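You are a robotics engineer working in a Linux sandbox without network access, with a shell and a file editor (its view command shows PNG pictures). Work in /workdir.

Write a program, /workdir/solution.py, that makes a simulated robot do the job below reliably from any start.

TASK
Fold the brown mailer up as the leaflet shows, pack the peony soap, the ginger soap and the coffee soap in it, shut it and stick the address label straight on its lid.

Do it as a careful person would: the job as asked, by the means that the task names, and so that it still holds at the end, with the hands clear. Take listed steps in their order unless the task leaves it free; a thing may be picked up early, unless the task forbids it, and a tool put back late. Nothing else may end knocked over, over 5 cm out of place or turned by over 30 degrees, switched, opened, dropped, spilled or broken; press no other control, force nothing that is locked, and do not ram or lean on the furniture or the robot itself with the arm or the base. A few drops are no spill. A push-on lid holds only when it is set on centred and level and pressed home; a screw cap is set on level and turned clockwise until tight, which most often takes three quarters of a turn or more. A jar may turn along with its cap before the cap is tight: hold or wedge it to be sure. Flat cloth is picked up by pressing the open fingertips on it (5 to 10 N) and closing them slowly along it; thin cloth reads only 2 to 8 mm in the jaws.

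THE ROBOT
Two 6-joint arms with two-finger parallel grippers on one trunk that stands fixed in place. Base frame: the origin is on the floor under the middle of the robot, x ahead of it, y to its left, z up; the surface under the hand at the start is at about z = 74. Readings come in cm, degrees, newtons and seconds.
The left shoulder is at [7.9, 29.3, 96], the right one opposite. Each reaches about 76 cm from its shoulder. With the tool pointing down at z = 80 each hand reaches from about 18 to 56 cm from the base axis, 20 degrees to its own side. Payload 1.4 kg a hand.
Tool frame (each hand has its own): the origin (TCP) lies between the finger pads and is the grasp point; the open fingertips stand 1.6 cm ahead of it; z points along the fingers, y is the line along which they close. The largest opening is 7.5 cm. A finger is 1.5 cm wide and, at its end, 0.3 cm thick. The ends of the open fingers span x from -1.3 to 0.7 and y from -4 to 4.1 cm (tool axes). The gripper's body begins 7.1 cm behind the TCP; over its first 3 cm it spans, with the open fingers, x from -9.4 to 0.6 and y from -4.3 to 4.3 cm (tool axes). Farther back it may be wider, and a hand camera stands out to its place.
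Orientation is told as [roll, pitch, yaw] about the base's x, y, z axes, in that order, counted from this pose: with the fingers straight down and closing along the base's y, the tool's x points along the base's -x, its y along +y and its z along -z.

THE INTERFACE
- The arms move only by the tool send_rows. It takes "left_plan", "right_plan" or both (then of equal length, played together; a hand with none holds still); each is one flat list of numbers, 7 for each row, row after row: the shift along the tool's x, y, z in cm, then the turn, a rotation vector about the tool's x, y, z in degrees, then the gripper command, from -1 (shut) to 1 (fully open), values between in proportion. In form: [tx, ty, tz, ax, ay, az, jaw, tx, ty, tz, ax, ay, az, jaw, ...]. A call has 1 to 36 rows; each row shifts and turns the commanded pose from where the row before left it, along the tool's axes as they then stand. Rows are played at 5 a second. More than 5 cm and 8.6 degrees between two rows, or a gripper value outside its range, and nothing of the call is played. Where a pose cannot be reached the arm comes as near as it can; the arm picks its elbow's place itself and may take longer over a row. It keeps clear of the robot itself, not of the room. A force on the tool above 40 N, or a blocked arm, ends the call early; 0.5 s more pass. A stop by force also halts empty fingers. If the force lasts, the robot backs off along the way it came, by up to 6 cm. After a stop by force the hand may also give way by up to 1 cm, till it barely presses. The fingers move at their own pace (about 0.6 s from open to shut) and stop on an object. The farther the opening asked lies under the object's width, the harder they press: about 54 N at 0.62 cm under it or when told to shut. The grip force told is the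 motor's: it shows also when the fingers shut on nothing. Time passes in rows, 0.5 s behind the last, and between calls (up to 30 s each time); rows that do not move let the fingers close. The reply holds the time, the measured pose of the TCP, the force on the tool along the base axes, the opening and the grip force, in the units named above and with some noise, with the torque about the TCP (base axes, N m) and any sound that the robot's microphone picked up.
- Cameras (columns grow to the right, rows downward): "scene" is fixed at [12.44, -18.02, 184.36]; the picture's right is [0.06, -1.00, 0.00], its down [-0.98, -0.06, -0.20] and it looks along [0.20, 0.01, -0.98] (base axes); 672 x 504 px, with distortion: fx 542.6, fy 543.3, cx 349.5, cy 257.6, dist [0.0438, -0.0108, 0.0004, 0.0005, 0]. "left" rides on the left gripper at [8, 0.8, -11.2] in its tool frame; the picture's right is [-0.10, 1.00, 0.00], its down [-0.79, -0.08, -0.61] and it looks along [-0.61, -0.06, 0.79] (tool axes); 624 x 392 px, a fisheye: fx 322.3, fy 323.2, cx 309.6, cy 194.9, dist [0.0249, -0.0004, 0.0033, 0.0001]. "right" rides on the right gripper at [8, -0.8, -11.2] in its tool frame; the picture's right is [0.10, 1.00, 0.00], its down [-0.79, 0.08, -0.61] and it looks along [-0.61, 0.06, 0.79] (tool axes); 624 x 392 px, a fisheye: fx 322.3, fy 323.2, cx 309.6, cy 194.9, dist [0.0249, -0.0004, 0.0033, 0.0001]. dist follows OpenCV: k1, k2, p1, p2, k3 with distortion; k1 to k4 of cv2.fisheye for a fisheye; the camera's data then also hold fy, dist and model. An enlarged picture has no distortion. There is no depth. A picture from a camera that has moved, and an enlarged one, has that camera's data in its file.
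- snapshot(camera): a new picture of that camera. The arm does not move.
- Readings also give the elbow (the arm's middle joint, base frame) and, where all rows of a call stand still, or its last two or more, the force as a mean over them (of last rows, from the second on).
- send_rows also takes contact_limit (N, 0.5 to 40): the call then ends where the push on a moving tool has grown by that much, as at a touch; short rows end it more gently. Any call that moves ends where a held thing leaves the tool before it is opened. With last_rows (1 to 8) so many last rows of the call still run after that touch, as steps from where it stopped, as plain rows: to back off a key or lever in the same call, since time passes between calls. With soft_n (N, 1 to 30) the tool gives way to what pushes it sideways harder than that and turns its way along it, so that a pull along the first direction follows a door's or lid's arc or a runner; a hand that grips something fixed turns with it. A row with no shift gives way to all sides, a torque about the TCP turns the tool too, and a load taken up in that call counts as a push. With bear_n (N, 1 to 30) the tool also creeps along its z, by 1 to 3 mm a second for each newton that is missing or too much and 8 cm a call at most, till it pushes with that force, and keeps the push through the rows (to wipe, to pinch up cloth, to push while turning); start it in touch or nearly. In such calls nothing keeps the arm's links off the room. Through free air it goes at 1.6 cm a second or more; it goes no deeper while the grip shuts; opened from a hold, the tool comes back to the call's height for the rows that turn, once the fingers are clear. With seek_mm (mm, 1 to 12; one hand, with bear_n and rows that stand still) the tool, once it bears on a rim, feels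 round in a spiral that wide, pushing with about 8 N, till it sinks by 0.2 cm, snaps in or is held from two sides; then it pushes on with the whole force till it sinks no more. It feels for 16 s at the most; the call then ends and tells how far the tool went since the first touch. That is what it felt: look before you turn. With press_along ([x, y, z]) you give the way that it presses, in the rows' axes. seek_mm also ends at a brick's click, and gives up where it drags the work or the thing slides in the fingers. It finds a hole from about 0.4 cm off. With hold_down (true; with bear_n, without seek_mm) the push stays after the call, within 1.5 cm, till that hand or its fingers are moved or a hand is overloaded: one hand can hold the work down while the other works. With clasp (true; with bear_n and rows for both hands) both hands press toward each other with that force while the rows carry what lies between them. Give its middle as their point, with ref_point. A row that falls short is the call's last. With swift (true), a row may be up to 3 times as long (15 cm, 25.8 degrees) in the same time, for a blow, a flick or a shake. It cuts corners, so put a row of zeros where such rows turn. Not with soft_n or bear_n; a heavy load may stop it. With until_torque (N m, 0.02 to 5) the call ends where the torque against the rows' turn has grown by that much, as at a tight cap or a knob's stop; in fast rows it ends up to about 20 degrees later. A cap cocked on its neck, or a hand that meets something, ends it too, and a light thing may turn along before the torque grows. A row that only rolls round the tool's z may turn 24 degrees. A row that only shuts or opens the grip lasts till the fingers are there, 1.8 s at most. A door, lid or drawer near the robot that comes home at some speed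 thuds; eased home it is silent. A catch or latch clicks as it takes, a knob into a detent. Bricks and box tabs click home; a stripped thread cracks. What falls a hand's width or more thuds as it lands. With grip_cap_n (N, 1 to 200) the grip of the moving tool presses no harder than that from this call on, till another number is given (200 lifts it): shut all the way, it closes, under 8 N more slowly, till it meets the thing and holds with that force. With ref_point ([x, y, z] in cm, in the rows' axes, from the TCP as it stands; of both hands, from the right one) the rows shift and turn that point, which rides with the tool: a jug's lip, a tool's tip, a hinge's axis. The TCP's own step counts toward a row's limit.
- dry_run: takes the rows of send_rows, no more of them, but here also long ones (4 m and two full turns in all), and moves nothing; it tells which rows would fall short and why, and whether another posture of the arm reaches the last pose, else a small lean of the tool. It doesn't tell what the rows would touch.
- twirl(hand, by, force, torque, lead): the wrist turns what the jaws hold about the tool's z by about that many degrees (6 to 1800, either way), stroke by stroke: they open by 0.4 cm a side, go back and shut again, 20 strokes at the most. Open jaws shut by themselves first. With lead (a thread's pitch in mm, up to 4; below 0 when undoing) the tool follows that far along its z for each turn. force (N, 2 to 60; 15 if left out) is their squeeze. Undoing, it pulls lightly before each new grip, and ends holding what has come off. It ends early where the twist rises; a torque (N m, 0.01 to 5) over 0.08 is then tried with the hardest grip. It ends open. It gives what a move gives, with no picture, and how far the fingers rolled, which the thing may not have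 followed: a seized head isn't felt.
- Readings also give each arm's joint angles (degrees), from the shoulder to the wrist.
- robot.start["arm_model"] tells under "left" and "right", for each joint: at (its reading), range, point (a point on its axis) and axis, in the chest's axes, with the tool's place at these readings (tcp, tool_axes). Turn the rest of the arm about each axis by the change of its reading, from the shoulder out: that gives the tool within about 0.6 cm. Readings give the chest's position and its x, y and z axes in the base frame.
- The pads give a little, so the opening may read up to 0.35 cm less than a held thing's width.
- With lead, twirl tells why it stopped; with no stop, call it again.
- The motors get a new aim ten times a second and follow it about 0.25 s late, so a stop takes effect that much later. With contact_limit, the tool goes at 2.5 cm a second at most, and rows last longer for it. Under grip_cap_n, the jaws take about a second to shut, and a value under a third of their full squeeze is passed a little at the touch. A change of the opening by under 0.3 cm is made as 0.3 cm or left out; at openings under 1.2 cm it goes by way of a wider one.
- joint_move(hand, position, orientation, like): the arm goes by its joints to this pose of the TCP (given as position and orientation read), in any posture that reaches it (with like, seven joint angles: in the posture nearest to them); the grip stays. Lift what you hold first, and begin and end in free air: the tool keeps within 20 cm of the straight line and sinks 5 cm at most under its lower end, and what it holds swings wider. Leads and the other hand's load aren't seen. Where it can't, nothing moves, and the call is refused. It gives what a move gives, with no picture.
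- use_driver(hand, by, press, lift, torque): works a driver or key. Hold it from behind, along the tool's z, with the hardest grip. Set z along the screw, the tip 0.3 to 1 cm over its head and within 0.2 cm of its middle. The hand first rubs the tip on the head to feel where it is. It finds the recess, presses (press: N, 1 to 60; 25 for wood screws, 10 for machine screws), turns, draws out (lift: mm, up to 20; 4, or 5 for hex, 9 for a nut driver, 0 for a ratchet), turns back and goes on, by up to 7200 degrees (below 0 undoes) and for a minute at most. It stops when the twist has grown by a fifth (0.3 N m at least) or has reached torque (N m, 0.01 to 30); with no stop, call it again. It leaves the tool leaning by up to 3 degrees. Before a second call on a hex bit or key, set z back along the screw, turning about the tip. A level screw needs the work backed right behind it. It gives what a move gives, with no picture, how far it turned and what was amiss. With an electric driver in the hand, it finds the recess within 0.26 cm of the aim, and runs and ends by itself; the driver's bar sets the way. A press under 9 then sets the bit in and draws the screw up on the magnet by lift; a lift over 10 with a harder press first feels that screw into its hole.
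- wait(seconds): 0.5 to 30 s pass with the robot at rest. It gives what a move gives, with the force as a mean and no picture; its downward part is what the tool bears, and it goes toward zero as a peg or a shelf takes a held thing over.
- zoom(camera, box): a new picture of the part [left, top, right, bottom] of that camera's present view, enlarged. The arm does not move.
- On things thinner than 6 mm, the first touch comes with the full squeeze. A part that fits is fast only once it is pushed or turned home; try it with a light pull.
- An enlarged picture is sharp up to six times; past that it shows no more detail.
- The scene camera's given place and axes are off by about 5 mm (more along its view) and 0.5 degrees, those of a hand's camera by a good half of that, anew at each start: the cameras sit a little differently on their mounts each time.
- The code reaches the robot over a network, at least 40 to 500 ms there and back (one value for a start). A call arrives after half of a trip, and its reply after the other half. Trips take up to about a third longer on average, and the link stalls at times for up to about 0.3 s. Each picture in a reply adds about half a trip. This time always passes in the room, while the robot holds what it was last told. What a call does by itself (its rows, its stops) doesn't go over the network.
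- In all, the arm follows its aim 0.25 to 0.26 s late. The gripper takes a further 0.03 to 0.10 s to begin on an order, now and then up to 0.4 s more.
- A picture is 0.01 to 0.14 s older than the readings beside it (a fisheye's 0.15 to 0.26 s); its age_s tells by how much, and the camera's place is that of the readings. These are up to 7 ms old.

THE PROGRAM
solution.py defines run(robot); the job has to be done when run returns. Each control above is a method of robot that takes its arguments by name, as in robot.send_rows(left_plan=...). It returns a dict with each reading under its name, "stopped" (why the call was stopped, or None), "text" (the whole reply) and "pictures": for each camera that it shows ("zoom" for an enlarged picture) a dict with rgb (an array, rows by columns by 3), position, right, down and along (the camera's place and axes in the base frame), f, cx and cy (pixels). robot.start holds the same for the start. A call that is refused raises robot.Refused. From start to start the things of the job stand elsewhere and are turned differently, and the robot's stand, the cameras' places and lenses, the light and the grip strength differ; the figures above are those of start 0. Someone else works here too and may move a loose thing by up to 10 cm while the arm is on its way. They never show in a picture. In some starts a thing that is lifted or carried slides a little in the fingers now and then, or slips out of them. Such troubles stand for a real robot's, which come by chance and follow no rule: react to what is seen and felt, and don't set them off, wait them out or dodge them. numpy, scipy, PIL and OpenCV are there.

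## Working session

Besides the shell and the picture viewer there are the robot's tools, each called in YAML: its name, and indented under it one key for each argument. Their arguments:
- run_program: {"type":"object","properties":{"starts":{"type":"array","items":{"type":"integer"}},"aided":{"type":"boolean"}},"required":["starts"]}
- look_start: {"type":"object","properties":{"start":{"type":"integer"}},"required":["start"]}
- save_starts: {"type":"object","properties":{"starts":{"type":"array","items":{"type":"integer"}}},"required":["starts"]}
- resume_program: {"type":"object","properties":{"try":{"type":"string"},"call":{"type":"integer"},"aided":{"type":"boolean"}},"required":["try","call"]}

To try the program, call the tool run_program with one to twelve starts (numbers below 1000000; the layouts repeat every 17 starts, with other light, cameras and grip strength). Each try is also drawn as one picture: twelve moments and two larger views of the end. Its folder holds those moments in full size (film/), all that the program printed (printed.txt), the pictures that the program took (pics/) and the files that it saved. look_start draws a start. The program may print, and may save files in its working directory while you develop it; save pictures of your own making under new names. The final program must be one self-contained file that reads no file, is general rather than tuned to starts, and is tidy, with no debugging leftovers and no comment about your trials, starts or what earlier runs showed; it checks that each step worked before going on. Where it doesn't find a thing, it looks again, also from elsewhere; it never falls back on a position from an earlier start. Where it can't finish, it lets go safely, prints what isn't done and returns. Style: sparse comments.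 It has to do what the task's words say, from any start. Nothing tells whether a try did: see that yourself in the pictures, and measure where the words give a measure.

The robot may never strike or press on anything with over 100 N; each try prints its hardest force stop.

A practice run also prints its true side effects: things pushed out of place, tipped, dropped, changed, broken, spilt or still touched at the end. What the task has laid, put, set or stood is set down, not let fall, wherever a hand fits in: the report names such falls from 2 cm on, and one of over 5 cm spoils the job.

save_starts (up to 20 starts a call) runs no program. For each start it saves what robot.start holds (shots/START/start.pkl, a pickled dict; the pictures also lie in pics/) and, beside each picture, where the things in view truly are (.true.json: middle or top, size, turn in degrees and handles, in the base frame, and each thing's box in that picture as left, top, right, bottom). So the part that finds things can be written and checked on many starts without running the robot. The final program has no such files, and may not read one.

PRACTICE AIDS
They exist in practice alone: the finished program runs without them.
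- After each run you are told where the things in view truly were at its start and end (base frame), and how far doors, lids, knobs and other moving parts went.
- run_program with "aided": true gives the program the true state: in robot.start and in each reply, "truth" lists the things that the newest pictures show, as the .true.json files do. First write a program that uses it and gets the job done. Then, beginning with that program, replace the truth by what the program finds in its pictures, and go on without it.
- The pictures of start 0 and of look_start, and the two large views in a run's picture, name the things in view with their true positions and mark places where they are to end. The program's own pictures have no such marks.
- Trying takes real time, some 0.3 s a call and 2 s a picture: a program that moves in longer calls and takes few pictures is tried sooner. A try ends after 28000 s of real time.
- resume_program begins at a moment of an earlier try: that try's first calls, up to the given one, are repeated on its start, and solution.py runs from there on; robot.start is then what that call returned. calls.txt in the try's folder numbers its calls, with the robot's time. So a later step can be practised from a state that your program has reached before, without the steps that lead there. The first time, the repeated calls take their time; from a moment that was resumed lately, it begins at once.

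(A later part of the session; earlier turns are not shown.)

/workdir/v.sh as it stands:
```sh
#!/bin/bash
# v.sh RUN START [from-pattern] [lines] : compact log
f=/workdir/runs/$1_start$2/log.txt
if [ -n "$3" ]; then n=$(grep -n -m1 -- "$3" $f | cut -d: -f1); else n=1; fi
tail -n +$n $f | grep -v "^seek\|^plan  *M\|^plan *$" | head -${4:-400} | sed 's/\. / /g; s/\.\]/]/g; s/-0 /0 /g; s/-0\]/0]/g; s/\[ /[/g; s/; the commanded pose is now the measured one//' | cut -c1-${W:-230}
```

run_program:
  starts: [0,6,4,1]
  aided: true

```text
start 0: the program ran to its end; ended at 996 s after 465 calls; force stops 0; side effects: none; picture: runs/087_start0/film.png
truly, at the start (base frame, cm): brown mailer middle [45.0, -3.6, 74.1], turned -120.0 degrees; peony soap middle [26.4, 17.3, 75.0], turned 1.0 degrees; brown mailer inside top [45.4, -3.8, 74.3], turned -120.0 degrees; ginger soap middle [38.5, 25.2, 75.0], turned -83.0 degrees; coffee soap middle [50.2, 24.1, 75.0], turned 161.0 degrees; address label middle [28.6, -42.6, 81.6], turned -104.0 degrees; brown mailer left front ear middle [43.8, 12.4, 74.1], turned to -0.0 degrees (shut 90.0, open 0.0); brown mailer right front ear middle [30.5, -10.3, 74.1], turned to -0.0 degrees (shut 90.0, open 0.0); brown mailer right wall top middle [35.9, -19.1, 74.1], turned to 0.0 degrees (shut 90.0, open 0.0); brown mailer right outer wall middle [37.8, -15.9, 74.1], turned to -0.0 degrees (shut 90.0, open 0.0); brown mailer front wall middle [37.0, 1.1, 74.1], turned to 0.0 degrees (shut 90.0, open 0.0); brown mailer right inner wall middle [34.0, -22.3, 74.1], turned to 0.0 degrees (shut 90.0, open 0.0); brown mailer left outer wall middle [52.3, 8.7, 74.1], turned to -0.0 degrees (shut 90.0, open 0.0);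 brown mailer left wall top middle [54.1, 11.9, 74.1], turned to 0.0 degrees (shut 90.0, open 0.0); brown mailer left inner wall middle [56.0, 15.1, 74.1], turned to 0.0 degrees (shut 90.0, open 0.0); brown mailer right back ear middle [46.3, -19.6, 74.1], turned to 0.0 degrees (shut 90.0, open 0.0)
truly, at the end (base frame, cm): brown mailer middle [38.8, 3.3, 74.1], turned -93.0 degrees; address label middle [28.6, -42.6, 81.6], turned -104.0 degrees; label feeder middle [33.7, -43.9, 77.7], turned -104.0 degrees; foot bung middle [29.0, -55.5, 75.7], turned -90.0 degrees; mould pipe middle [38.5, -65.0, 79.5], turned 0.0 degrees; mould pipe middle [29.0, -65.0, 79.5], turned 0.0 degrees; foot bung middle [38.5, -55.5, 75.7], turned -90.0 degrees; mould pipe middle [48.0, -65.0, 79.5], turned 0.0 degrees; foot bung middle [48.0, -55.5, 75.7], turned -90.0 degrees; brown mailer right wall top middle [38.3, -7.2, 81.0], turned to 89.7 degrees (shut 90.0, open 0.0); brown mailer right outer wall middle [38.3, -7.5, 77.6], turned to 89.6 degrees (shut 90.0, open 0.0); brown mailer right lid wing middle [38.5, -5.8, 78.2], turned to 103.1 degrees (shut 90.0, open 0.0); pull knob middle [26.5, -80.0, 75.1], turned 0.0 degrees; leaflet middle [67.9, -47.5, 87.3], turned -90.0 degrees; pipe yoke middle [35.5, -86.0, 74.5], turned -90.0 degrees; pull knob middle [26.5, -86.0, 75.1], turned 0.0 degrees
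truly, parts that move: brown mailer left front ear turns from 90 (shut) to 0 (open) degrees: -0 at the start, -78.8 to 172 on the way, 89.6 at the end; brown mailer right front ear turns from 90 (shut) to 0 (open) degrees: -0 at the start, -78.8 to 172 on the way, 89.5 at the end; brown mailer right wall top turns from 90 (shut) to 0 (open) degrees: 0 at the start, -0.7 to 91.2 on the way, 89.7 at the end; brown mailer right outer wall turns from 90 (shut) to 0 (open) degrees: -0 at the start, -0.1 to 90.5 on the way, 89.6 at the end; brown mailer front wall turns from 90 (shut) to 0 (open) degrees: 0 at the start, 0 to 161.9 on the way, 89.4 at the end; brown mailer right inner wall turns from 90 (shut) to 0 (open) degrees: 0 at the start, 0 to 123.1 on the way, 89.7 at the end; brown mailer left outer wall turns from 90 (shut) to 0 (open) degrees: -0 at the start, -0.1 to 90.5 on the way, 89.6 at the end; brown mailer left wall top turns from 90 (shut) to 0 (open) degrees: 0 at the start, -0.7 to 89.4 on the way, 84.4 at the end
<run_path>.Failed: the label is not on the lid

start 6: the program ran to its end; ended at 841 s after 410 calls; force stops 0; side effects: none; picture: runs/087_start6/film.png
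truly, at the start (base frame, cm): brown mailer middle [44.6, 1.8, 74.1], turned -101.0 degrees; peony soap middle [36.8, 26.9, 75.0], turned -116.0 degrees; brown mailer inside top [45.0, 1.8, 74.3], turned -101.0 degrees; ginger soap middle [47.1, 33.7, 75.0], turned -72.0 degrees; coffee soap middle [57.7, 28.0, 75.0], turned -156.0 degrees; address label middle [44.0, -31.9, 81.6], turned -94.0 degrees; brown mailer left front ear middle [38.1, 16.5, 74.1], turned to -0.0 degrees (shut 90.0, open 0.0); brown mailer right front ear middle [33.1, -9.3, 74.1], turned to -0.0 degrees (shut 90.0, open 0.0); brown mailer left inner wall middle [48.7, 23.1, 74.1], turned to 0.0 degrees (shut 90.0, open 0.0); brown mailer left wall top middle [48.0, 19.5, 74.1], turned to 0.0 degrees (shut 90.0, open 0.0); brown mailer left outer wall middle [47.3, 15.8, 74.1], turned to -0.0 degrees (shut 90.0, open 0.0); brown mailer front wall middle [35.5, 3.6, 74.1], turned to 0.0 degrees (shut 90.0, open 0.0); brown mailer right outer wall middle [41.9, -12.1, 74.1], turned to -0.0 degrees (shut 90.0, open 0.0); brown mailer right wall top middle [41.2, -15.8, 74.1], turned to 0.0 degrees (shut 90.0, open 0.0); brown mailer right inner wall middle [40.5, -19.4, 74.1], turned to 0.0 degrees (shut 90.0, open 0.0); brown mailer left back ear middle [56.1, 13.0, 74.1], turned to 0.0 degrees (shut 90.0, open 0.0)
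truly, at the end (base frame, cm): address label middle [40.9, -23.9, 74.0], turned -157.0 degrees; foot bung middle [39.0, -45.5, 75.7], turned -90.0 degrees; mould pipe middle [39.0, -55.0, 79.5], turned 0.0 degrees; label feeder middle [49.3, -32.3, 77.7], turned -94.0 degrees; foot bung middle [48.5, -45.5, 75.7], turned -90.0 degrees; brown mailer left wall top middle [39.2, 10.4, 81.0], turned to 84.2 degrees (shut 90.0, open 0.0); mould pipe middle [48.5, -55.0, 79.5], turned 0.0 degrees; brown mailer left inner wall middle [39.2, 10.0, 77.7], turned to 95.2 degrees (shut 90.0, open 0.0); brown mailer right wall top middle [38.1, -10.6, 81.0], turned to 87.3 degrees (shut 90.0, open 0.0); brown mailer right outer wall middle [38.1, -11.0, 77.6], turned to 89.6 degrees (shut 90.0, open 0.0); brown mailer right inner wall middle [38.1, -10.3, 77.6], turned to 92.1 degrees (shut 90.0, open 0.0); brown mailer right lid wing middle [38.3, -9.2, 78.2], turned to 103.2 degrees (shut 90.0, open 0.0); foot bung middle [58.0, -45.5, 75.7], turned -90.0 degrees; mould pipe middle [58.0, -55.0, 79.5], turned 0.0 degrees; brown mailer lid middle [38.7, -0.1, 80.7], turned to 91.5 degrees (shut 90.0, open 0.0); pull knob middle [36.5, -70.0, 75.1], turned 0.0 degrees
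truly, parts that move: brown mailer left front ear turns from 90 (shut) to 0 (open) degrees: -0 at the start, -77.3 to 172 on the way, 89.5 at the end; brown mailer right front ear turns from 90 (shut) to 0 (open) degrees: -0 at the start, -77.3 to 172 on the way, 89.5 at the end; brown mailer left inner wall turns from 90 (shut) to 0 (open) degrees: 0 at the start, 0 to 122.5 on the way, 95.2 at the end; brown mailer left wall top turns from 90 (shut) to 0 (open) degrees: 0 at the start, -0.7 to 90.3 on the way, 84.2 at the end; brown mailer left outer wall turns from 90 (shut) to 0 (open) degrees: -0 at the start, -0.1 to 91 on the way, 89.6 at the end; brown mailer front wall turns from 90 (shut) to 0 (open) degrees: 0 at the start, 0 to 161.3 on the way, 89.4 at the end; brown mailer right outer wall turns from 90 (shut) to 0 (open) degrees: -0 at the start, -0.1 to 90.4 on the way, 89.6 at the end; brown mailer right wall top turns from 90 (shut) to 0 (open) degrees: 0 at the start, -0.6 to 88.8 on the way, 87.3 at the end
<run_path>.Failed: the label is neither on its feeder nor on the lid

start 4: the program ran to its end; ended at 838 s after 421 calls; force stops 0; side effects: parcel label is still touched; picture: runs/087_start4/film.png
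truly, at the start (base frame, cm): brown mailer middle [42.6, 8.1, 74.1], turned -72.0 degrees; peony soap middle [34.9, 39.2, 75.0], turned -101.0 degrees; brown mailer inside top [43.0, 8.3, 74.3], turned -72.0 degrees; ginger soap middle [45.6, 38.6, 75.0], turned 83.0 degrees; coffee soap middle [60.7, 37.3, 75.0], turned -105.0 degrees; address label middle [54.9, -25.2, 81.6], turned -90.0 degrees; brown mailer left inner wall middle [35.8, 28.7, 74.1], turned to 0.0 degrees (shut 90.0, open 0.0); brown mailer left wall top middle [36.9, 25.2, 74.1], turned to 0.0 degrees (shut 90.0, open 0.0); brown mailer front wall middle [33.8, 5.2, 74.1], turned to 0.0 degrees (shut 90.0, open 0.0); brown mailer left outer wall middle [38.1, 21.6, 74.1], turned to -0.0 degrees (shut 90.0, open 0.0); brown mailer left front ear middle [29.8, 17.7, 74.1], turned to -0.0 degrees (shut 90.0, open 0.0); brown mailer right front ear middle [38.1, -7.2, 74.1], turned to -0.0 degrees (shut 90.0, open 0.0); brown mailer left back ear middle [47.2, 23.5, 74.1], turned to 0.0 degrees (shut 90.0, open 0.0); brown mailer right outer wall middle [47.1, -5.4, 74.1], turned to -0.0 degrees (shut 90.0, open 0.0); brown mailer right wall top middle [48.3, -8.9, 74.1], turned to 0.0 degrees (shut 90.0, open 0.0); brown mailer left lid wing middle [56.3, 25.6, 74.1], turned to 0.0 degrees (shut 90.0, open 0.0)
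truly, at the end (base frame, cm): brown mailer middle [37.5, 3.5, 74.1], turned -90.0 degrees; address label middle [36.5, 37.0, 92.7], turned -172.0 degrees; foot bung middle [39.0, -40.5, 75.7], turned -90.0 degrees; mould pipe middle [39.0, -50.0, 79.5], turned 0.0 degrees; foot bung middle [48.5, -40.5, 75.7], turned -90.0 degrees; mould pipe middle [48.5, -50.0, 79.5], turned 0.0 degrees; brown mailer lid middle [37.5, 3.5, 80.7], turned to 91.5 degrees (shut 90.0, open 0.0); foot bung middle [58.0, -40.5, 75.7], turned -90.0 degrees; mould pipe middle [58.0, -50.0, 79.5], turned 0.0 degrees; brown mailer right wall top middle [37.4, -7.0, 81.0], turned to 86.9 degrees (shut 90.0, open 0.0); pull knob middle [36.5, -65.0, 75.1], turned 0.0 degrees; brown mailer front wall middle [31.5, 3.5, 77.5], turned to 89.4 degrees (shut 90.0, open 0.0); brown mailer right outer wall middle [37.4, -7.4, 77.6], turned to 89.6 degrees (shut 90.0, open 0.0); brown mailer right inner wall middle [37.4, -6.6, 77.6], turned to 92.5 degrees (shut 90.0, open 0.0); brown mailer back wall middle [43.3, 3.5, 77.6], turned to 90.8 degrees (shut 90.0, open 0.0); brown mailer right lid wing middle [37.6, -5.6, 78.2], turned to 103.1 degrees (shut 90.0, open 0.0)
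truly, parts that move: brown mailer left inner wall turns from 90 (shut) to 0 (open) degrees: 0 at the start, 0 to 126 on the way, 100.1 at the end; brown mailer left wall top turns from 90 (shut) to 0 (open) degrees: 0 at the start, -0.2 to 85.5 on the way, 79.2 at the end; brown mailer front wall turns from 90 (shut) to 0 (open) degrees: 0 at the start, 0 to 161.5 on the way, 89.4 at the end; brown mailer left outer wall turns from 90 (shut) to 0 (open) degrees: -0 at the start, -0.1 to 90.5 on the way, 89.7 at the end; brown mailer left front ear turns from 90 (shut) to 0 (open) degrees: -0 at the start, -77.9 to 172 on the way, 89.6 at the end; brown mailer right front ear turns from 90 (shut) to 0 (open) degrees: -0 at the start, -77.9 to 172 on the way, 89.5 at the end; brown mailer left back ear turns from 90 (shut) to 0 (open) degrees: 0 at the start, 0 to 172 on the way, 89.5 at the end; brown mailer right outer wall turns from 90 (shut) to 0 (open) degrees: -0 at the start, -0.1 to 90.4 on the way, 89.6 at the end
<run_path>.Failed: the label is neither on its feeder nor on the lid

start 1: the program ran to its end; ended at 852 s after 416 calls; force stops 4, the hardest at 40 N; side effects: none; picture: runs/087_start1/film.png
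truly, at the start (base frame, cm): brown mailer middle [46.1, -0.1, 74.1], turned -91.0 degrees; peony soap middle [30.3, 29.5, 75.0], turned -85.0 degrees; brown mailer inside top [46.5, -0.2, 74.3], turned -91.0 degrees; ginger soap middle [38.9, 29.1, 75.0], turned -59.0 degrees; coffee soap middle [65.8, 25.4, 75.0], turned 155.0 degrees; address label middle [48.2, -31.2, 81.6], turned -115.0 degrees; brown mailer left front ear middle [37.0, 13.1, 74.1], turned to -0.0 degrees (shut 90.0, open 0.0); brown mailer left inner wall middle [46.3, 21.5, 74.1], turned to 0.0 degrees (shut 90.0, open 0.0); brown mailer left wall top middle [46.2, 17.8, 74.1], turned to 0.0 degrees (shut 90.0, open 0.0); brown mailer front wall middle [36.8, -0.1, 74.1], turned to 0.0 degrees (shut 90.0, open 0.0); brown mailer right front ear middle [36.8, -13.2, 74.1], turned to -0.0 degrees (shut 90.0, open 0.0); brown mailer left outer wall middle [46.2, 14.1, 74.1], turned to -0.0 degrees (shut 90.0, open 0.0); brown mailer right outer wall middle [45.9, -14.4, 74.1], turned to -0.0 degrees (shut 90.0, open 0.0); brown mailer right wall top middle [45.9, -18.1, 74.1], turned to 0.0 degrees (shut 90.0, open 0.0); brown mailer left back ear middle [55.4, 12.9, 74.1], turned to 0.0 degrees (shut 90.0, open 0.0); brown mailer right inner wall middle [45.9, -21.8, 74.1], turned to 0.0 degrees (shut 90.0, open 0.0)
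truly, at the end (base frame, cm): address label middle [38.5, -1.0, 81.0], turned -96.0 degrees; foot bung middle [34.0, -50.5, 75.7], turned -90.0 degrees; label feeder middle [53.0, -33.4, 77.7], turned -114.0 degrees; brown mailer right wall top middle [36.8, -10.2, 81.0], turned to 86.1 degrees (shut 90.0, open 0.0); foot bung middle [43.5, -50.5, 75.7], turned -90.0 degrees; brown mailer left wall top middle [39.4, 10.6, 81.0], turned to 85.8 degrees (shut 90.0, open 0.0); brown mailer right outer wall middle [36.7, -10.6, 77.6], turned to 89.6 degrees (shut 90.0, open 0.0); mould pipe middle [34.0, -60.0, 79.5], turned 0.0 degrees; brown mailer left inner wall middle [39.3, 10.3, 77.7], turned to 93.6 degrees (shut 90.0, open 0.0); brown mailer right lid wing middle [37.1, -8.9, 78.2], turned to 103.1 degrees (shut 90.0, open 0.0); mould pipe middle [43.5, -60.0, 79.5], turned 0.0 degrees; foot bung middle [53.0, -50.5, 75.7], turned -90.0 degrees; mould pipe middle [53.0, -60.0, 79.5], turned 0.0 degrees; brown mailer lid middle [38.1, 0.2, 80.7], turned to 91.5 degrees (shut 90.0, open 0.0); brown mailer front wall middle [32.2, 0.9, 77.5], turned to 89.4 degrees (shut 90.0, open 0.0); brown mailer tuck flap middle [32.5, 0.9, 77.4], turned to 88.1 degrees (shut 90.0, open 0.0)
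truly, parts that move: brown mailer left front ear turns from 90 (shut) to 0 (open) degrees: -0 at the start, -78 to 172 on the way, 89.5 at the end; brown mailer left inner wall turns from 90 (shut) to 0 (open) degrees: 0 at the start, 0 to 123.5 on the way, 93.6 at the end; brown mailer left wall top turns from 90 (shut) to 0 (open) degrees: 0 at the start, -0.7 to 90.3 on the way, 85.8 at the end; brown mailer front wall turns from 90 (shut) to 0 (open) degrees: 0 at the start, 0 to 161.4 on the way, 89.4 at the end; brown mailer right front ear turns from 90 (shut) to 0 (open) degrees: -0 at the start, -78 to 172 on the way, 89.5 at the end; brown mailer left outer wall turns from 90 (shut) to 0 (open) degrees: -0 at the start, -0.1 to 90.4 on the way, 89.6 at the end; brown mailer right outer wall turns from 90 (shut) to 0 (open) degrees: -0 at the start, -0.1 to 90.4 on the way, 89.6 at the end; brown mailer right wall top turns from 90 (shut) to 0 (open) degrees: 0 at the start, -0.8 to 88.3 on the way, 86.1 at the end
ALL DONE
```

```bash
cd /workdir && for s in 0 6 4 1; do echo "--- $s"; W=260 ./v.sh 087 $s "label is not on the lid way" 30; done
```

```text
--- 0
* the label is not on the lid way 0 ease 14 at [37.63 3.86 -2.92] M[1.2 -0.5] 0  
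label [-0.32 0.26 0.92 -0.83 0.52 0.62] 1.00 M[1.2 -0.5] 0  
label [0.36 0.06 -0.1 0.03 -0.33 0.36] 1.00 M[1.2 -0.5] 0  
  !! 409 |left hand out of reach, approached as far as the arm can: row 2 (row 2: the arm would meet the robot's body; short by 0.4 cm and 0.0 degrees)
  !! 411 |left hand out of reach, approached as far as the arm can: row 1 (row 1: the arm would meet the robot's body; short by 0.7 cm and 1.0 degrees)
left behind 1.00 M[1.2 -0.5] 0  
== call 417 t936 NOT DONE
* the label is not on the lid way 0 ease 14 at [37.63 3.86 -2.92] M[1.2 -0.5] 0  
label [0.09 0.01 0.2 -0.12 0.12 -0.02] 1.00 M[1.2 -0.5] 0  
label [-0.12 -0.02 -0.16 0.11 0.12 -0.18] 1.00 M[1.2 -0.5] 0  
  !! 424 |left hand out of reach, approached as far as the arm can: row 1 (row 1: the arm would meet the robot's body; short by 1.3 cm and 2.0 degrees)
  !! 426 |left hand out of reach, approached as far as the arm can: row 1 (row 1: the arm would meet the robot's body; short by 1.0 cm and 1.0 degrees)
left behind 1.00 M[1.2 -0.5] 0  
== call 432 t955 NOT DONE
* the label is not on the lid way 0 ease 14 at [37.63 3.86 -2.92] M[1.2 -0.5] 0  
label [-0.13 -0.01 0.03 -0.01 -0.05 -0.18] 1.00 M[1.2 -0.5] 0  
label [0.08 0.02 -0.12 0.16 0.01 0.29] 1.00 M[1.2 -0.5] 0  
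  !! 440 |left hand out of reach, approached as far as the arm can: row 1 (row 1: the arm would meet the robot's body; short by 1.4 cm and 3.0 degrees)
  !! 442 |left hand out of reach, approached as far as the arm can: row 1 (row 1: the arm would meet the robot's body; short by 0.9 cm and 1.0 degrees)
left behind 1.00 M[1.2 -0.5] 0  
== call 448 t974 NOT DONE
* the label is not on the lid way 0 ease 14 at [37.63 3.86 -2.92] M[1.2 -0.5] 0  
label [-0.08 -0.06 0.1 -0.17 0.05 -0.29] 1.00 M[1.2 -0.5] 0  
label [0.08 0.06 -0.02 0.13 -0.16 0.6 ] 1.00 M[1.2 -0.5] 0  
  !! 457 |left hand out of reach, approached as far as the arm can: row 1 (row 1: the arm would meet the robot's body; short by 1.2 cm and 2.0 degrees)
  !! 459 |left hand out of reach, approached as far as the arm can: row 1 (row 1: the arm would meet the robot's body; short by 0.8 cm and 1.0 degrees)
left behind 1.00 M[1.2 -0.5] 0  
== call 465 t996 NOT DONE
Traceback (most recent call last):
  File "solution.py", line 2692, in run
--- 6
* the label is not on the lid way 0 ease 12 at [37.94 0.09 -3.22] M[0.8 -0.1] 0  
label [-0.01 0.16 0.07 0 0.47 0.8 ] 0.97 M[0.8 -0.1] 0  
label [-0.06 0.03 0.01 -0.12 0.39 -0.34] 1.00 M[0.8 -0.1] 0  
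left behind 0.38 M[0.8 -0.1] 0  
== call 377 t794 NOT DONE
* the label is not on the lid way 0 ease 12 at [37.94 0.09 -3.22] M[0.8 -0.1] 0  
label [-0.69 0.11 0.13 -0.69 21.42 -7.02] 0.53 M[0.8 -0.1] 0  
label [1.08 -0.75 -0.81 -9 15.29 -14.03] 0.73 M[0.8 -0.1] 0  
left behind 0.66 M[0.8 -0.1] 0  
== call 392 t812 NOT DONE
* the label is not on the lid way 0 ease 12 at [37.94 0.09 -3.22] M[0.8 -0.1] 0  
  !! 394 |left hand out of reach, approached as far as the arm can: row 5 (row 5: the arm is stretched; short by 0.6 cm and 0.0 degrees)
label [0 0 0 0 0 0] 0.03 M[0.8 -0.1] 0  
Traceback (most recent call last):
  File "solution.py", line 2692, in run
    work(job,tasks)
    ~~~~^^^^^^^^^^^
  File "solution.py", line 2537, in work
    task.attempt(job, way)
    ~~~~~~~~~~~~^^^^^^^^^^
  File "solution.py", line 2479, in attempt
    if take_label(job):
       ~~~~~~~~~~^^^^^
  File "solution.py", line 2407, in take_label
    search_label(job)
    ~~~~~~~~~~~~^^^^^
  File "solution.py", line 2395, in search_label
    raise Failed("the label is neither on its feeder nor on the lid")
<run_path>.Failed: the label is neither on its feeder nor on the lid

--- 4
* the label is not on the lid way 0 ease 8 at [36.78 3.22 0.27] M[0.7 0.3] 0  
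label [-0.3 0.05 0.24 -0.3 0.53 0.82] 0.97 M[0.7 0.3] 0  
label [0.22 -0.02 -0.01 -0.1 -0.01 0.14] 0.98 M[0.7 0.3] 0  
left behind 0.69 M[0.7 0.3] 0  
== call 385 t785 NOT DONE
* the label is not on the lid way 0 ease 8 at [36.78 3.22 0.27] M[0.7 0.3] 0  
label [-0.74 -0.27 -0.03 -0.48 27.38 2.58] 0.52 M[0.7 0.3] 0  
label [0.26 0.43 0.25 -10.84 11.32 -13.41] 0.81 M[0.7 0.3] 0  
left behind 0.67 M[0.7 0.3] 0  
== call 400 t803 NOT DONE
* the label is not on the lid way 0 ease 8 at [36.78 3.22 0.27] M[0.7 0.3] 0  
label [0.67 0.25 0.1 -4.15 17.04 -3.31] 0.50 M[0.7 0.3] 0  
label [-0.24 0.32 -0.23 0.18 4.58 -0.48] 0.33 M[0.7 0.3] 0  
Traceback (most recent call last):
  File "solution.py", line 2692, in run
    work(job,tasks)
    ~~~~^^^^^^^^^^^
  File "solution.py", line 2537, in work
    task.attempt(job, way)
    ~~~~~~~~~~~~^^^^^^^^^^
  File "solution.py", line 2479, in attempt
    if take_label(job):
       ~~~~~~~~~~^^^^^
  File "solution.py", line 2407, in take_label
    search_label(job)
    ~~~~~~~~~~~~^^^^^
  File "solution.py", line 2395, in search_label
    raise Failed("the label is neither on its feeder nor on the lid")
<run_path>.Failed: the label is neither on its feeder nor on the lid

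--- 1
* the label is not on the lid way 0 ease 14 at [38.27 1.22 -0.74] M[-0.3 -1 ] -6  
label [-0.23 0.25 0.28 -0.26 0.77 0.1 ] 0.97 M[-0.3 -1 ] -6  
label [0.03 -0.09 0.24 0.04 -0.24 0.33] 1.00 M[-0.3 -1 ] -6  
left behind 0.34 M[-0.3 -1 ] -6  
  look405 0.22 [37.6  0.8 -3.1] [0.4 -0.6 -3.9] rt90/86 lt90/86 ri90/93
  look405 0.52 [37.6 0  -6.1] [0.4  0.2 -0.9] rt90/86 lt90/86 ri90/93
in fingers 1.8 0.84 {'name': 'address label', 'centre': [39.6, -0.3, 88.0], 'size': [9.0, 6.0, 0.0], 'yaw': -94.0, 'tilt': 33, 'foot_top_z': [85.3, 90.8]} M[0.4 0.3] -1  
== call 405 t821 held
  look415 0.68 [37.5 0  -5.9] [0.6  0.2 -1.1] rt90/86 ri90/93 lt90/86
stuck [0.79 -1.13 0.62] 1.00 M[0.6 0.3] -1  
== call 415 t848 ok
ALL DONE
```

```bash
cd /workdir && cat dev.py exp/h.py off.py
```

```text
# development helpers (not part of the final program)
import pickle, time as _time, json as _json, os as _os
np.set_printoptions(precision=2, suppress=True, linewidth=200)
LONG={'left front ear':'left front ear','right front ear':'right front ear','left back ear':'left back ear','right back ear':'right back ear','left outer wall':'left outer','right outer wall':'right outer','left wall top':'left top','right wall top':'right top','left inner wall':'left inner','right inner wall':'right inner','front wall':'front','back wall':'back','lid':'lid','tuck flap':'tuck','left lid wing':'left wing','right lid wing':'right wing'}
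def short(n): return ''.join(w[0] for w in n.split()) if ' ' in n else n[0].upper()
def truth_of(reply): return {t['name']:t for t in reply.get('truth',[]) or []}
def true_angles(reply): return {LONG[n[13:]]:t['now'] for n,t in truth_of(reply).items() if n[13:] in LONG and 'now' in t}
def true_box(reply):
    t=truth_of(reply).get('brown mailer')
    if not t: return None
    B=on_table(*t['centre'][:2],t['yaw']+90)
    ax=[np.cross(t2['axis'],EZ) if n[13:]=='front wall' else None for n,t2 in truth_of(reply).items() if n[13:]=='front wall']
    return B
def fmt_angles(a): return ' '.join(f'{short(k)}{v:.0f}' for k,v in sorted(a.items()) if abs(v)>=.5)
def notes_of(r): return ' '.join('|'+l[:170] for l in r.get('text','').split('\n') if l.strip() and not l.startswith(('time','left_','right_','chest','left joints','right joints','stops so far')))
def overlay(view,path=None,arms=None):
    im=np.ascontiguousarray(view.camera.rgb.copy())
    if view.hidden is not None:
        cs,_=cv2.findContours(view.hidden,cv2.RETR_LIST,cv2.CHAIN_APPROX_NONE);cv2.drawContours(im,cs,-1,(255,0,255),1)
    im=cv2.resize(im,None,fx=2,fy=2,interpolation=cv2.INTER_CUBIC)
    for uv,n,d,w in zip(*getattr(view,'last',[])):
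        c=(0,255,0) if w>.2 and abs(d)<1.5 else (255,0,0)
        cv2.circle(im,tuple(np.int32((uv*2+.5)*8)),12,c,-1,cv2.LINE_AA,3)
    if path: cv2.imwrite(path,im[...,::-1])
    return im
class _P(pickle.Pickler):
    def persistent_id(s,o): return o.__name__ if isinstance(o,type) and globals().get(o.__name__) is o and o.__name__!='Rotation' else None
class _U(pickle.Unpickler):
    def persistent_load(s,n): return globals()[n]
def dump(o,p):
    with open(p,'wb') as f: _P(f).dump(o)
def load(p): return _U(open(p,'rb')).load()

import builtins as _b
_LOGF=[None]
def print(*a,flush=False,show=False,**k):
    if _LOGF[0] is None: _LOGF[0]=open('log.txt','w')
    _b.print(*a,file=_LOGF[0],flush=True,**k)
    if show: _b.print(*a,**k)

class Counted:
    def __init__(s,r,n=0): s.r=r;s.n=n;s.start=r.start;s.Refused=r.Refused;s.truth=r.start.get('truth');s.known={}
    def __getattr__(s,k):
        def f(**kw):
            s.n+=1;rep=getattr(s.r,k)(**kw)
            if 'truth' in rep: s.truth=rep['truth']
            return rep
        return f
def tru(J): return {'truth':J.robot.truth}
def ckpt(J,tasks,task):
    r=J.robot;J.robot=J.arms.robot=None;J.arms.reply={k:v for k,v in J.arms.reply.items() if k!='pictures'};J.ncalls=r.n
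    views=J.__dict__.pop('views',None)
    dump((J.__dict__,[(t.tries,t.mapped) for t in tasks]),f'ck_{r.n}.pkl');J.robot=J.arms.robot=r;J.views=views
    np.save(f'ck_{r.n}.npy',key_of(J.arms.reply))
    print(f'== call {r.n} t{J.arms.reply["time"]:.0f}',task if isinstance(task,str) else ('ok' if task.done(J) else 'NOT DONE'),flush=True)
def key_of(r): return np.r_[r['time']/30,r['left_joint angles'],r['right_joint angles']]
def begin(robot):
    import glob
    tasks=all_tasks()
    if robot.start['time']<1: return Job(Counted(robot)),tasks,False
    name=min(sorted(glob.glob('/workdir/runs/*/ck_*.npy'))[::-1],key=lambda f:norm(np.load(f)-key_of(robot.start)).round(1))
    print('resumed from',name,norm(np.load(name)-key_of(robot.start)),show=True)
    J=Job.__new__(Job);d,tt=load(name[:-3]+'pkl');J.__dict__.update(d)
    J.robot=J.arms.robot=Counted(robot,J.ncalls)
    return J,tasks,name.split('runs/')[1][:-4]
def S(J,tag,hands=HANDS,finger=0):
    out=[tag]
    for h in hands:
        A=J.arms[h];s=SIDE[h];T=J.at(h);G=Step(inv(J.place)@A.goal).mirrored(s).T
        tip=vec(.3,finger*(A.width/2+.12),1.6);tg=vec(.3,finger*(A.step.opening/2+.12),1.6)
        out.append(f"{h[0]}{apply(T,tip).round(1)} e{(apply(T,tg)-apply(G,tg)).round(1)}{twist_between(G,T)[3:].round()} x{(J.place[:3,:3].T@A.exerted(tip*(1,s,1))*(1,s,1)).round()} w{A.width:.1f}"+(f" g{J.arms.reply[h+'_gripper_force']:.0f}" if J.arms.reply.get(h+'_gripper_force',0)>2 else ''))
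    t=truth_of(tru(J)).get('brown mailer')
    if t:
        D=inv(J.place)@on_table(*t['centre'][:2],t['yaw']+90)
        out.append(f"M{D[:2,3].round(1)} {heading(D):.0f}"+(f" tilt{t['tilt']} z{t['centre'][2]}" if t['tilt'] or t['centre'][2]>74.25 else ''))
    print(re.sub(r'\s+',' ',' '.join(out)),fmt_angles({k:v for k,v in true_angles(tru(J)).items() if abs(v-SHOWN.get(k,0))>1.5}),notes_of(J.arms.reply),flush=True)
    SHOWN.update({k:v for k,v in true_angles(tru(J)).items() if abs(v-SHOWN.get(k,0))>1.5})
SHOWN={}
_look=Job.look
RAW={}
_view=View.__init__
def grab(s,source,picture,arms): RAW[source]=picture;_view(s,source,picture,arms)
View.__init__=grab
_fit=Tracker.fit
def logged_fit(T,views,shapes=()):
    r=T.arms.robot;T.arms.robot=None;T.arms.reply={k:v for k,v in T.arms.reply.items() if k!='pictures'}
    if len(views)<3: dump(dict(track=T,raw={v.source:RAW[v.source] for v in views},truth=r.truth,shapes=shapes),f'look_{r.n:03d}.pkl')
    T.arms.robot=r
    found=_fit(T,views,shapes);ta=true_angles({'truth':r.truth});B=true_box({'truth':r.truth})
    print(f'  look{r.n}','%.2f'%found,spot_of(T.place).round(1),'' if B is None else (spot_of(B)-spot_of(T.place)).round(1),' '.join(f'{short(k)}{T.angles[k]:.0f}/{v:.0f}' for k,v in ta.items() if abs(v-T.angles[k])>2.5),flush=True)
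    return found
Tracker.fit=logged_fit
def cheat(J,sigma=1.5):
    J.track.expect(true_angles(tru(J)),sigma)
_corr=Arm.correct
VERB=[0]
def corr(s):
    if VERB[0]: print('   settle',s.name[0],'%.2f'%s.miss(),s.kin.solve(s.reading_for(s.goal,0.))[0]-(s.q-s.PLAY*s.push()),s.way)
    _corr(s)
Arm.correct=corr
LOG=[]
_note=Arms.note
def note(s,reply):
    _note(s,reply)
    LOG.append({h:dict(aim=s[h].aim,read=s[h].read,goal=s[h].goal,way=s[h].way,f=reply[h+'_wrist_force'],t=reply[h+'_torque'],q=reply[h+'_joint angles'],w=s[h].width) for h in HANDS})
    LOG[-1]['text']=notes_of(reply)
    if reply.get('stopped') or 'as far as' in reply['text']: print('  !!',s.robot.n,notes_of(reply),flush=True)
Arms.note=note
def allang(J,tag,srcs=('scene','left','right')):
    a={}
    for s in srcs:
        J.robot.snapshot(camera=s);a.update(true_angles(tru(J)))
    print('   ',tag,' '.join(f'{short(k)}{v:.1f}' for k,v in sorted(a.items())),flush=True)
def tab(J,hand):
    a=true_angles(tru(J));k=[hand+x for x in(' outer',' top',' inner')]
    if all(x in a for x in k):
        p=apply(fold({'left'+x[len(hand):]:a[x] for x in k})['left inner'],(0,INNER_END,CARD/2));print('      tab %.2f %.2f'%(p[1],p[2]),[a[x] for x in k],flush=True)

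def snap(J,name,*cams):
    for c in cams or ('scene','left','right'):
        cv2.imwrite(f'{name}_{c}.png',J.robot.snapshot(camera=c)['pictures'][c]['rgb'][...,::-1])
def variant():
    import fcntl
    with open('/workdir/variant.txt','r+') as f:
        fcntl.flock(f,fcntl.LOCK_EX);k=int(f.read());f.seek(0);f.write(str(k+1));f.truncate()
    return k
import glob,pickle
for _f in sorted(glob.glob('/workdir/src/[a-y]_*.py'))+['/workdir/dev.py']: exec(compile(open(_f).read(),_f,'exec'))
class FakeRobot:
    def __init__(s,i): s.start=pickle.load(open(f'/workdir/shots/{i}/start.pkl','rb'))
import builtins,json
P=builtins.print
def job_at(run,n):
    ck=max([f for f in glob.glob(f'/workdir/runs/{run}/ck_*.pkl') if int(f.split('_')[-1][:-4])<=n],key=lambda f:int(f.split('_')[-1][:-4]))
    J=Job.__new__(Job);J.__dict__.update(load(ck)[0]);return J
def pic(run,name):
    d=json.load(open(f'/workdir/runs/{run}/pics/{name}.json'));d['rgb']=cv2.imread(f'/workdir/runs/{run}/pics/{name}.png')[...,::-1].copy();return d
```

```bash
cd /workdir && ls runs/087_start6/pics | tail -30 | tr '\n' ' '; echo; ls runs/087_start4/pics | tail -30 | tr '\n' ' '; echo; ls runs/087_start1/pics | tail -30 | tr '\n' ' '; cat mont.py; grep -n "^\* \|== call\|!!" runs/087_start1/log.txt | cut -c1-200
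```

```text
414_left.json 414_left.png 417_left.json 417_left.png 423_left.json 423_left.png 424_left.json 424_left.png 428_left.json 428_left.png 431_left.json 431_left.png 439_left.json 439_left.png 440_left.json 440_left.png 444_left.json 444_left.png 448_right.json 448_right.png 450_right.json 450_right.png 452_right.json 452_right.png 454_right.json 454_right.png 457_right.json 457_right.png 459_right.json 459_right.png 
423_left.json 423_left.png 430_left.json 430_left.png 431_left.json 431_left.png 434_left.json 434_left.png 438_left.json 438_left.png 446_left.json 446_left.png 447_left.json 447_left.png 450_left.json 450_left.png 454_left.json 454_left.png 458_right.json 458_right.png 460_right.json 460_right.png 462_right.json 462_right.png 464_right.json 464_right.png 467_right.json 467_right.png 469_right.json 469_right.png 
351_left.json 351_left.png 358_right.json 358_right.png 366_left.json 366_left.png 368_left.json 368_left.png 369_right.json 369_right.png 409_left.json 409_left.png 417_left.json 417_left.png 433_left.json 433_left.png 434_right.json 434_right.png 437_left.json 437_left.png 440_left.json 440_left.png 447_left.json 447_left.png 448_left.json 448_left.png 452_right.json 452_right.png 462_right.json 462_right.png import sys,glob
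from PIL import Image,ImageDraw
def mont(fs,out,cols=3,w=None):
    ims=[Image.open(f).convert('RGB') for f in fs]
    if w: ims=[i.resize((w,int(i.height*w/i.width)),Image.LANCZOS) for i in ims]
    W=max(i.width for i in ims);H=max(i.height for i in ims)
    M=Image.new('RGB',(W*min(cols,len(ims)),H*((len(ims)+cols-1)//cols)))
    for j,(i,f) in enumerate(zip(ims,fs)):
        ImageDraw.Draw(i).text((3,3),f.split('/')[-1],fill=(255,255,0))
        M.paste(i,((j%cols)*W,(j//cols)*H))
    M.save(out)
if __name__=='__main__':
    a=sys.argv[1:]
    mont(a[3:],a[0],int(a[1]),int(a[2]) or None)
3:== call 10 t10 survey
29:== call 49 t93 calibrated
30:* the front flap would not lift way 2 ease 11 at [40.89 0.08 0.33] M[0.3 0.1] -1  
37:== call 61 t119 ok
39:* the left back ear flap would not lift way 2 ease 13 at [40.54 0.15 0.92] M[0.2 0.1] -1  
46:== call 69 t140 ok
48:* the left inner flap would not lift way 1 ease 14 at [40.46 0.44 1.15] M[0.1 0.3] -1  
55:== call 77 t158 ok
57:* the right back ear flap would not lift way 2 ease 9 at [40.23 0.96 1.24] M[0.2 0.3] -1  
64:== call 88 t182 ok
66:* the right inner flap would not lift way 2 ease 14 at [40.05 0.81 1.35] M[0.3 0.2] -1  
73:== call 97 t202 ok
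75:* the front would not stand up way 0 ease 14 at [39.97 0.44 1.37] M[0.2 0.2] -1  
81:== call 113 t238 ok
83:* the left front ear would not stay in way 0 ease 14 at [40.12 0.62 0.12] M[0.3 0.2] -1  
87:== call 126 t267 ok
89:* the right front ear would not stay in way 0 ease 14 at [40.05 0.63 0.31] M[0.3 0.2] -1  
93:== call 138 t295 ok
95:* the left back ear would not stand up way 0 ease 14 at [39.82 0.58 -0.63] M[0.3 0.2] -1  
101:== call 152 t328 ok
103:* the right back ear would not stand up way 0 ease 14 at [39.83 0.47 -0.66] M[0.3 0.3] -1  
109:== call 165 t359 ok
111:* the left side did not lock way 0 ease 11 at [39.73 0.62 -0.64] M[0.4 0.2] -1  
119:  !! 190 |stopped in row 4 (left hand): the held thing left the tool; the commanded pose is now the measured one
120:  !! 191 |stopped in row 1 (left hand): the held thing left the tool; the commanded pose is now the measured one
128:  !! 199 |stopped in row 12 (left hand): the arm was blocked; the commanded pose is now the measured one
138:  !! 216 |stopped in row 11 (left hand): the force on the tool passed its limit at 40 N (the readings are from after the stop); the commanded pose is now the measured one
140:  !! 218 |stopped in row 7 (left hand): the force on the tool passed its limit at 40 N (the readings are from after the stop); the commanded pose is now the measured one
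142:  !! 220 |stopped in row 12 (left hand): the force on the tool passed its limit at 40 N (the readings are from after the stop); the commanded pose is now the measured one
143:  !! 221 |stopped in row 2 (left hand): the held thing left the tool; the commanded pose is now the measured one
148:  !! 226 |stopped in row 12 (left hand): the held thing left the tool; the commanded pose is now the measured one
150:  !! 228 |heard: click, click |stopped in row 1 (left hand): the force on the tool passed its limit at 40 N (the readings are from after the stop); the commanded pose is now the measured one
154:== call 235 t501 ok
160:* the right side did not lock way 0 ease 6 at [ 43.39 0.38 -23.38] M[0.1 0.4] -1  
167:  !! 258 |stopped in row 10 (right hand): the held thing left the tool; the commanded pose is now the measured one
172:== call 266 t560 ok
178:* the peony soap is not packed way 0 ease 14 at [39.23 -0.04 -0.45] M[0.1 0.2] -1  
187:== call 291 t608 ok
189:* the ginger soap is not packed way 0 ease 14 at [39.17 -0.04 -0.33] M[0.1 0.2] -1  
198:== call 307 t634 ok
200:* the coffee soap is not packed way 0 ease 14 at [39.17 0.03 -0.36] M[0.1 0.2] -1  
209:== call 323 t664 ok
211:* the lid is not shut way 0 ease 9 at [39.11 0.12 -0.71] M[0.2 0.1] -0  
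221:== call 362 t747 tuck
226:  !! 370 |stopped in row 6 (left hand): the held thing left the tool; the commanded pose is now the measured one
229:== call 372 t760 corner
231:  !! 375 |stopped in row 7 (left hand): the held thing left the tool; the commanded pose is now the measured one
233:  !! 378 |stopped in row 4 (left hand): the held thing left the tool; the commanded pose is now the measured one
242:== call 388 t792 ok
244:* the label is not on the lid way 0 ease 14 at [38.27 1.22 -0.74] M[-0.3 -1. ] -6  
252:== call 405 t821 held
256:== call 415 t848 ok
```

```bash
cd /workdir && python3 mont.py /tmp/m.png 3 520 runs/087_start6/pics/{417,423,424}_left.png runs/087_start4/pics/{423,430,431}_left.png runs/087_start1/pics/{440,447,448}_left.png; sed -n 111,160p runs/087_start1/log.txt | cut -c1-220; sed -n 228,256p runs/087_start1/log.txt | cut -c1-220
```

```text
* the left side did not lock way 0 ease 11 at [39.73 0.62 -0.64] M[0.4 0.2] -1  
raised r[ 7. 10.5 3.4] e[-0. -0. -0.4][ 0. -1. 1.] x[ 1. 0. -10.] w0.2 g54 M[0.6 0.4] -1 B30 rbe90 
raised l[ 4.9 10.7 3.3] e[-0.3 0.2 -0.3][0. 1. 1.] x[ -0. 0. -11.] w0.2 g54 M[0.6 0.4] -0 B58 lbe90 
raised r[ 3. 10.6 3.8] e[-0.1 0.1 -0.2][ 0. -0. -0.] x[ -1. 0. -13.] w0.2 g54 M[0.7 0.4] -0 B87 
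  look184 0.64 [40.1  0.8 -0.9] [ 0.3  0.2 -0.1] rbe97/90 B91/87
seek 0.49 0.49 M[0.3 0.2] -0  
arc l[2.1 8.5 8.6] e[ 0.2 -0.3 0.5][-1. -1. -0.] x[ 1. -3. -2.] w4.4 M[0.7 0.3] -3 lbe92 li52 lo90 lt12 rbe88 
roll l[2.5 6.6 4.2] e[ 0.2 -0.1 -0.1][-0. -0. -0.] x[-1. -1. -1.] w4.4 M[0.7 0.3] -3 li121 lt10 
  !! 190 |stopped in row 4 (left hand): the held thing left the tool; the commanded pose is now the measured one
  !! 191 |stopped in row 1 (left hand): the held thing left the tool; the commanded pose is now the measured one
roll l[2.4 9.8 2. ] e[-0. -0.2 -0. ][-0. 0. -0.] x[ 1. 0. -5.] w1.1 g3 M[0.7 0.2] -3 lbe90 lfe90 lt55 
press l[ 1.4 10. 0.6] e[-1. 0. -1.1][ 0. 2. -1.] x[ 1. 2. -19.] w0.9 M[0.7 0.2] -3 li111 lt69 
release l[2.4 9.6 1.8] e[-0. -0.2 0.1][-1. 0. -0.] x[ 1. 1. -5.] w1.3 M[0.7 0.2] -3 li109 
press l[1.3 9.9 0.6] e[-1.1 -0.1 -1.1][ 0. 2. -1.] x[ 2. 2. -20.] w1.1 g3 M[0.8 0.2] -3  
release l[2.4 9.6 1.8] e[ 0. -0.2 0.1][-0. 0. -0.] x[ 0. 1. -4.] w1.4 M[0.8 0.2] -3  
press l[ 1.3 10. 0.5] e[-1.1 -0. -1.2][ 1. 3. -1.] x[ 1. 2. -20.] w1.0 g5 M[0.8 0.2] -3 rw-2 
release l[2.4 9.6 1.8] e[-0. -0.2 0.1][-0. 1. -1.] x[ 0. 1. -3.] w1.3 M[0.8 0.2] -3  
  !! 199 |stopped in row 12 (left hand): the arm was blocked; the commanded pose is now the measured one
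press l[2.4 9.8 1.8] e[ 0.1 -0. 0.1][-0. -0. 0.] x[-0. 0. 0.] w1.0 g3 M[0.8 0.2] -3  
release l[2.3 9.4 1.7] e[-0.2 -0.4 0. ][-1. 0. -1.] x[-0. 1. -4.] w1.3 M[0.8 0.2] -3 li106 
press l[1.2 9.5 0.5] e[-1.2 -0.4 -1.2][-0. 2. -1.] x[ 0. 2. -20.] w1.2 g9 M[0.8 0.2] -3  
release l[2.4 9.8 1.8] e[ 0. -0.1 0.1][-0. 0. -1.] x[-1. 1. -2.] w1.2 g8 M[0.8 0.2] -3 li108 
  look207 0.66 [40.5  1.2 -2.9] [ 0.4 -0.2 -0.1] rbe97/88 lt42/40 B91/88 li67/71
seek 0.33 0.34 M[ 0.4 -0.2] -0 li71 lt40 
arc l[0.8 8.6 6.6] e[-1.1 -0.2 -1.5][-0. 3. -1.] x[ 2. -3. -1.] w4.4 M[ 0.4 -0.2] -0 li76 lo72 
roll l[0.6 6.4 1.9] e[-1.7 -0.4 -2.4][ 0. 5. -2.] x[-6. 4. 10.] w4.3 M[ 0.4 -0.2] -0 li98 lo88 lt51 
roll l[0.9 9.3 1.3] e[-1.5 -0.6 -0.7][-1. 4. -1.] x[ 7. -0. -9.] w1.3 g6 M[ 0.4 -0.2] -0 li106 lo90 lt70 
  !! 216 |stopped in row 11 (left hand): the force on the tool passed its limit at 40 N (the readings are from after the stop); the commanded pose is now the measured one
press l[0.9 9.3 1.5] e[ 0.1 -0.2 0.1][-0. -0. 0.] x[ 1. -0. -2.] w1.1 g10 M[ 0.4 -0.2] -0 li108 
  !! 218 |stopped in row 7 (left hand): the force on the tool passed its limit at 40 N (the readings are from after the stop); the commanded pose is now the measured one
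release l[1. 9.3 1.5] e[ 0. -0.1 0.1][-0. -0. 0.] x[ 1. -0. -1.] w1.2 g9 M[ 0.4 -0.2] -0  
  !! 220 |stopped in row 12 (left hand): the force on the tool passed its limit at 40 N (the readings are from after the stop); the commanded pose is now the measured one
  !! 221 |stopped in row 2 (left hand): the held thing left the tool; the commanded pose is now the measured one
press l[1.1 9.6 1.6] e[0.2 0. 0.3][-0. -0. 0.] x[ 1. -1. -3.] w1.0 M[ 0.4 -0.2] -1  
release l[1.1 9.4 1.5] e[-1.3 -0.4 -0.2][-1. 3. -1.] x[ 5. 1. -8.] w1.3 M[ 0.4 -0.2] -1  
press l[0.1 9.5 0.3] e[-2.3 -0.5 -1.4][-1. 5. -2.] x[ 7. 1. -27.] w1.0 g8 M[ 0.4 -0.2] -1 li110 
release l[1.1 9.5 1.5] e[-1.3 -0.4 -0.2][-0. 3. -2.] x[ 6. 0. -9.] w1.3 M[ 0.5 -0.2] -1  
  !! 226 |stopped in row 12 (left hand): the held thing left the tool; the commanded pose is now the measured one
press l[0.1 9.6 0.2] e[-2.4 -0.4 -1.5][-1. 5. -3.] x[ 4. 2. -23.] w0.9 g46 M[ 0.5 -0.2] -1 li108 lt72 
  !! 228 |heard: click, click |stopped in row 1 (left hand): the force on the tool passed its limit at 40 N (the readings are from after the stop); the commanded pose is now the measured one
release l[1.1 8.7 1.3] e[ 0. -0.2 0.2][-0. -0. -0.] x[ 1. -0. -2.] w1.9 M[ 0.5 -0.2] -1 li89 lt90 
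  look235 0.66 [40.9  0.8 -2.2] [ 0.2  0.1 -0.8] rbe97/88
seek 1.29 1.29 M[0.2 0.1] -1  
== call 235 t501 ok
plan [[39.0, 0.0, 0.0], [43.5, 0.0, -20.0]] M[0.2 0.1] -1  
wall l[ 1.3 10.7 1.6] e[-1.2 0.1 -1. ][0. 1. 0.] x[ 1. 0. -1.] w0.9 g54 M[0.7 0.5] 0 li91 
  look244 0.71 [ 43.4   0.4 -23.4] [ 0.2  0.3 -0.6] 
seek 1.28 1.28 M[0.1 0.4] -1 lt89 
plan M[0.1 0.4] -1  
* the right side did not lock way 0 ease 6 at [ 43.39 0.38 -23.38] M[0.1 0.4] -1  
  look372 0.47 [38.3 -0.2 -2.3] [ 1.1  0.  -0.7] T119/115 L-1/5 rt90/87
== call 372 t760 corner
corner l[ 1.4 1.1 16.2] e[-1.1 0.2 -0.6][ 2. 2. -1.] x[ 1. -0. -5.] w3.5 g4 M[ 1.1 -0. ] -1 B91 li93 L12 rw105 
  !! 375 |stopped in row 7 (left hand): the held thing left the tool; the commanded pose is now the measured one
stop r[9.9 1.4 4.1] e[1. 0.4 0.2][-1. -2. 0.] x[-2. -1. -1.] w5.0 M[ 1.5 -0. ] -2 L35 ri93 rt86 rw103 
  !! 378 |stopped in row 4 (left hand): the held thing left the tool; the commanded pose is now the measured one
low44 l[-3.1 1.8 11.6] e[ 0.5 0.8 -0.2][ 2. -1. 1.] x[ 4. -3. -7.] w3.8 r[6.8 1.9 4.7] e[0.3 0.4 0.2][ 0. -0. 1.] x[-5. -1. -1.] w5.0 M[1.2 0.1] -3 F90 L50 T109 
low56 l[-4. 1.9 9.5] e[ 0.3 0.9 -0.3][ 2. -0. 1.] x[ 7. -4. -7.] w3.8 r[6.6 1.9 4.7] e[0.1 0.5 0.2][0. 0. 1.] x[-5. -1. -2.] w5.0 M[1. 0.1] -4 L61 
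low66 l[-4.5 2. 7.6] e[ 0.2 1. -0.3][2. 0. 1.] x[ 8. -4. -6.] w3.8 r[6.4 1.9 4.7] e[-0. 0.5 0.2][0. 1. 1.] x[-6. -2. -2.] w5.0 M[0.9 0.2] -5 L71 
opened l[-1.2 1.8 9.4] e[ 0.7 0.8 -0.2][ 2. -1. 1.] x[-2. -1. -4.] w6.8 M[0.2 0.2] -6 T102 
pressed l[-3.4 2.5 6.1] e[-1.2 1.5 -0.7][3. 3. 1.] x[ 6. -7. -21.] w7.2 M[-0.3 0.4] -5 L92 T88 
  look388 0.17 [38.3  1.2 -0.7] [-0.3 -1.  -6.3] rt90/86 lt90/86 ri90/93 li90/94
  look388 0.18 [38.3  1.2 -0.7] [-0.3 -1.  -6.3] rt90/86 lt90/86 ri90/93 li90/94
seek 0.94 0.94 M[-0.3 -1. ] -6  
== call 388 t792 ok
plan M[-0.3 -1. ] -6  
* the label is not on the lid way 0 ease 14 at [38.27 1.22 -0.74] M[-0.3 -1. ] -6  
label [-0.23 0.25 0.28 -0.26 0.77 0.1 ] 0.97 M[-0.3 -1. ] -6  
label [ 0.03 -0.09 0.24 0.04 -0.24 0.33] 1.00 M[-0.3 -1. ] -6  
left behind 0.34 M[-0.3 -1. ] -6  
  look405 0.22 [37.6  0.8 -3.1] [ 0.4 -0.6 -3.9] rt90/86 lt90/86 ri90/93
  look405 0.52 [37.6 -0.  -6.1] [ 0.4  0.2 -0.9] rt90/86 lt90/86 ri90/93
seek 0.36 0.40 M[0.4 0.3] -1  
in fingers 1.8 0.84 {'name': 'address label', 'centre': [39.6, -0.3, 88.0], 'size': [9.0, 6.0, 0.0], 'yaw': -94.0, 'tilt': 33, 'foot_top_z': [85.3, 90.8]} M[0.4 0.3] -1  
== call 405 t821 held
  look415 0.68 [37.5 -0.  -5.9] [ 0.6  0.2 -1.1] rt90/86 ri90/93 lt90/86
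seek 0.90 0.90 M[0.6 0.3] -1  
stuck [ 0.79 -1.13 0.62] 1.00 M[0.6 0.3] -1  
== call 415 t848 ok
```

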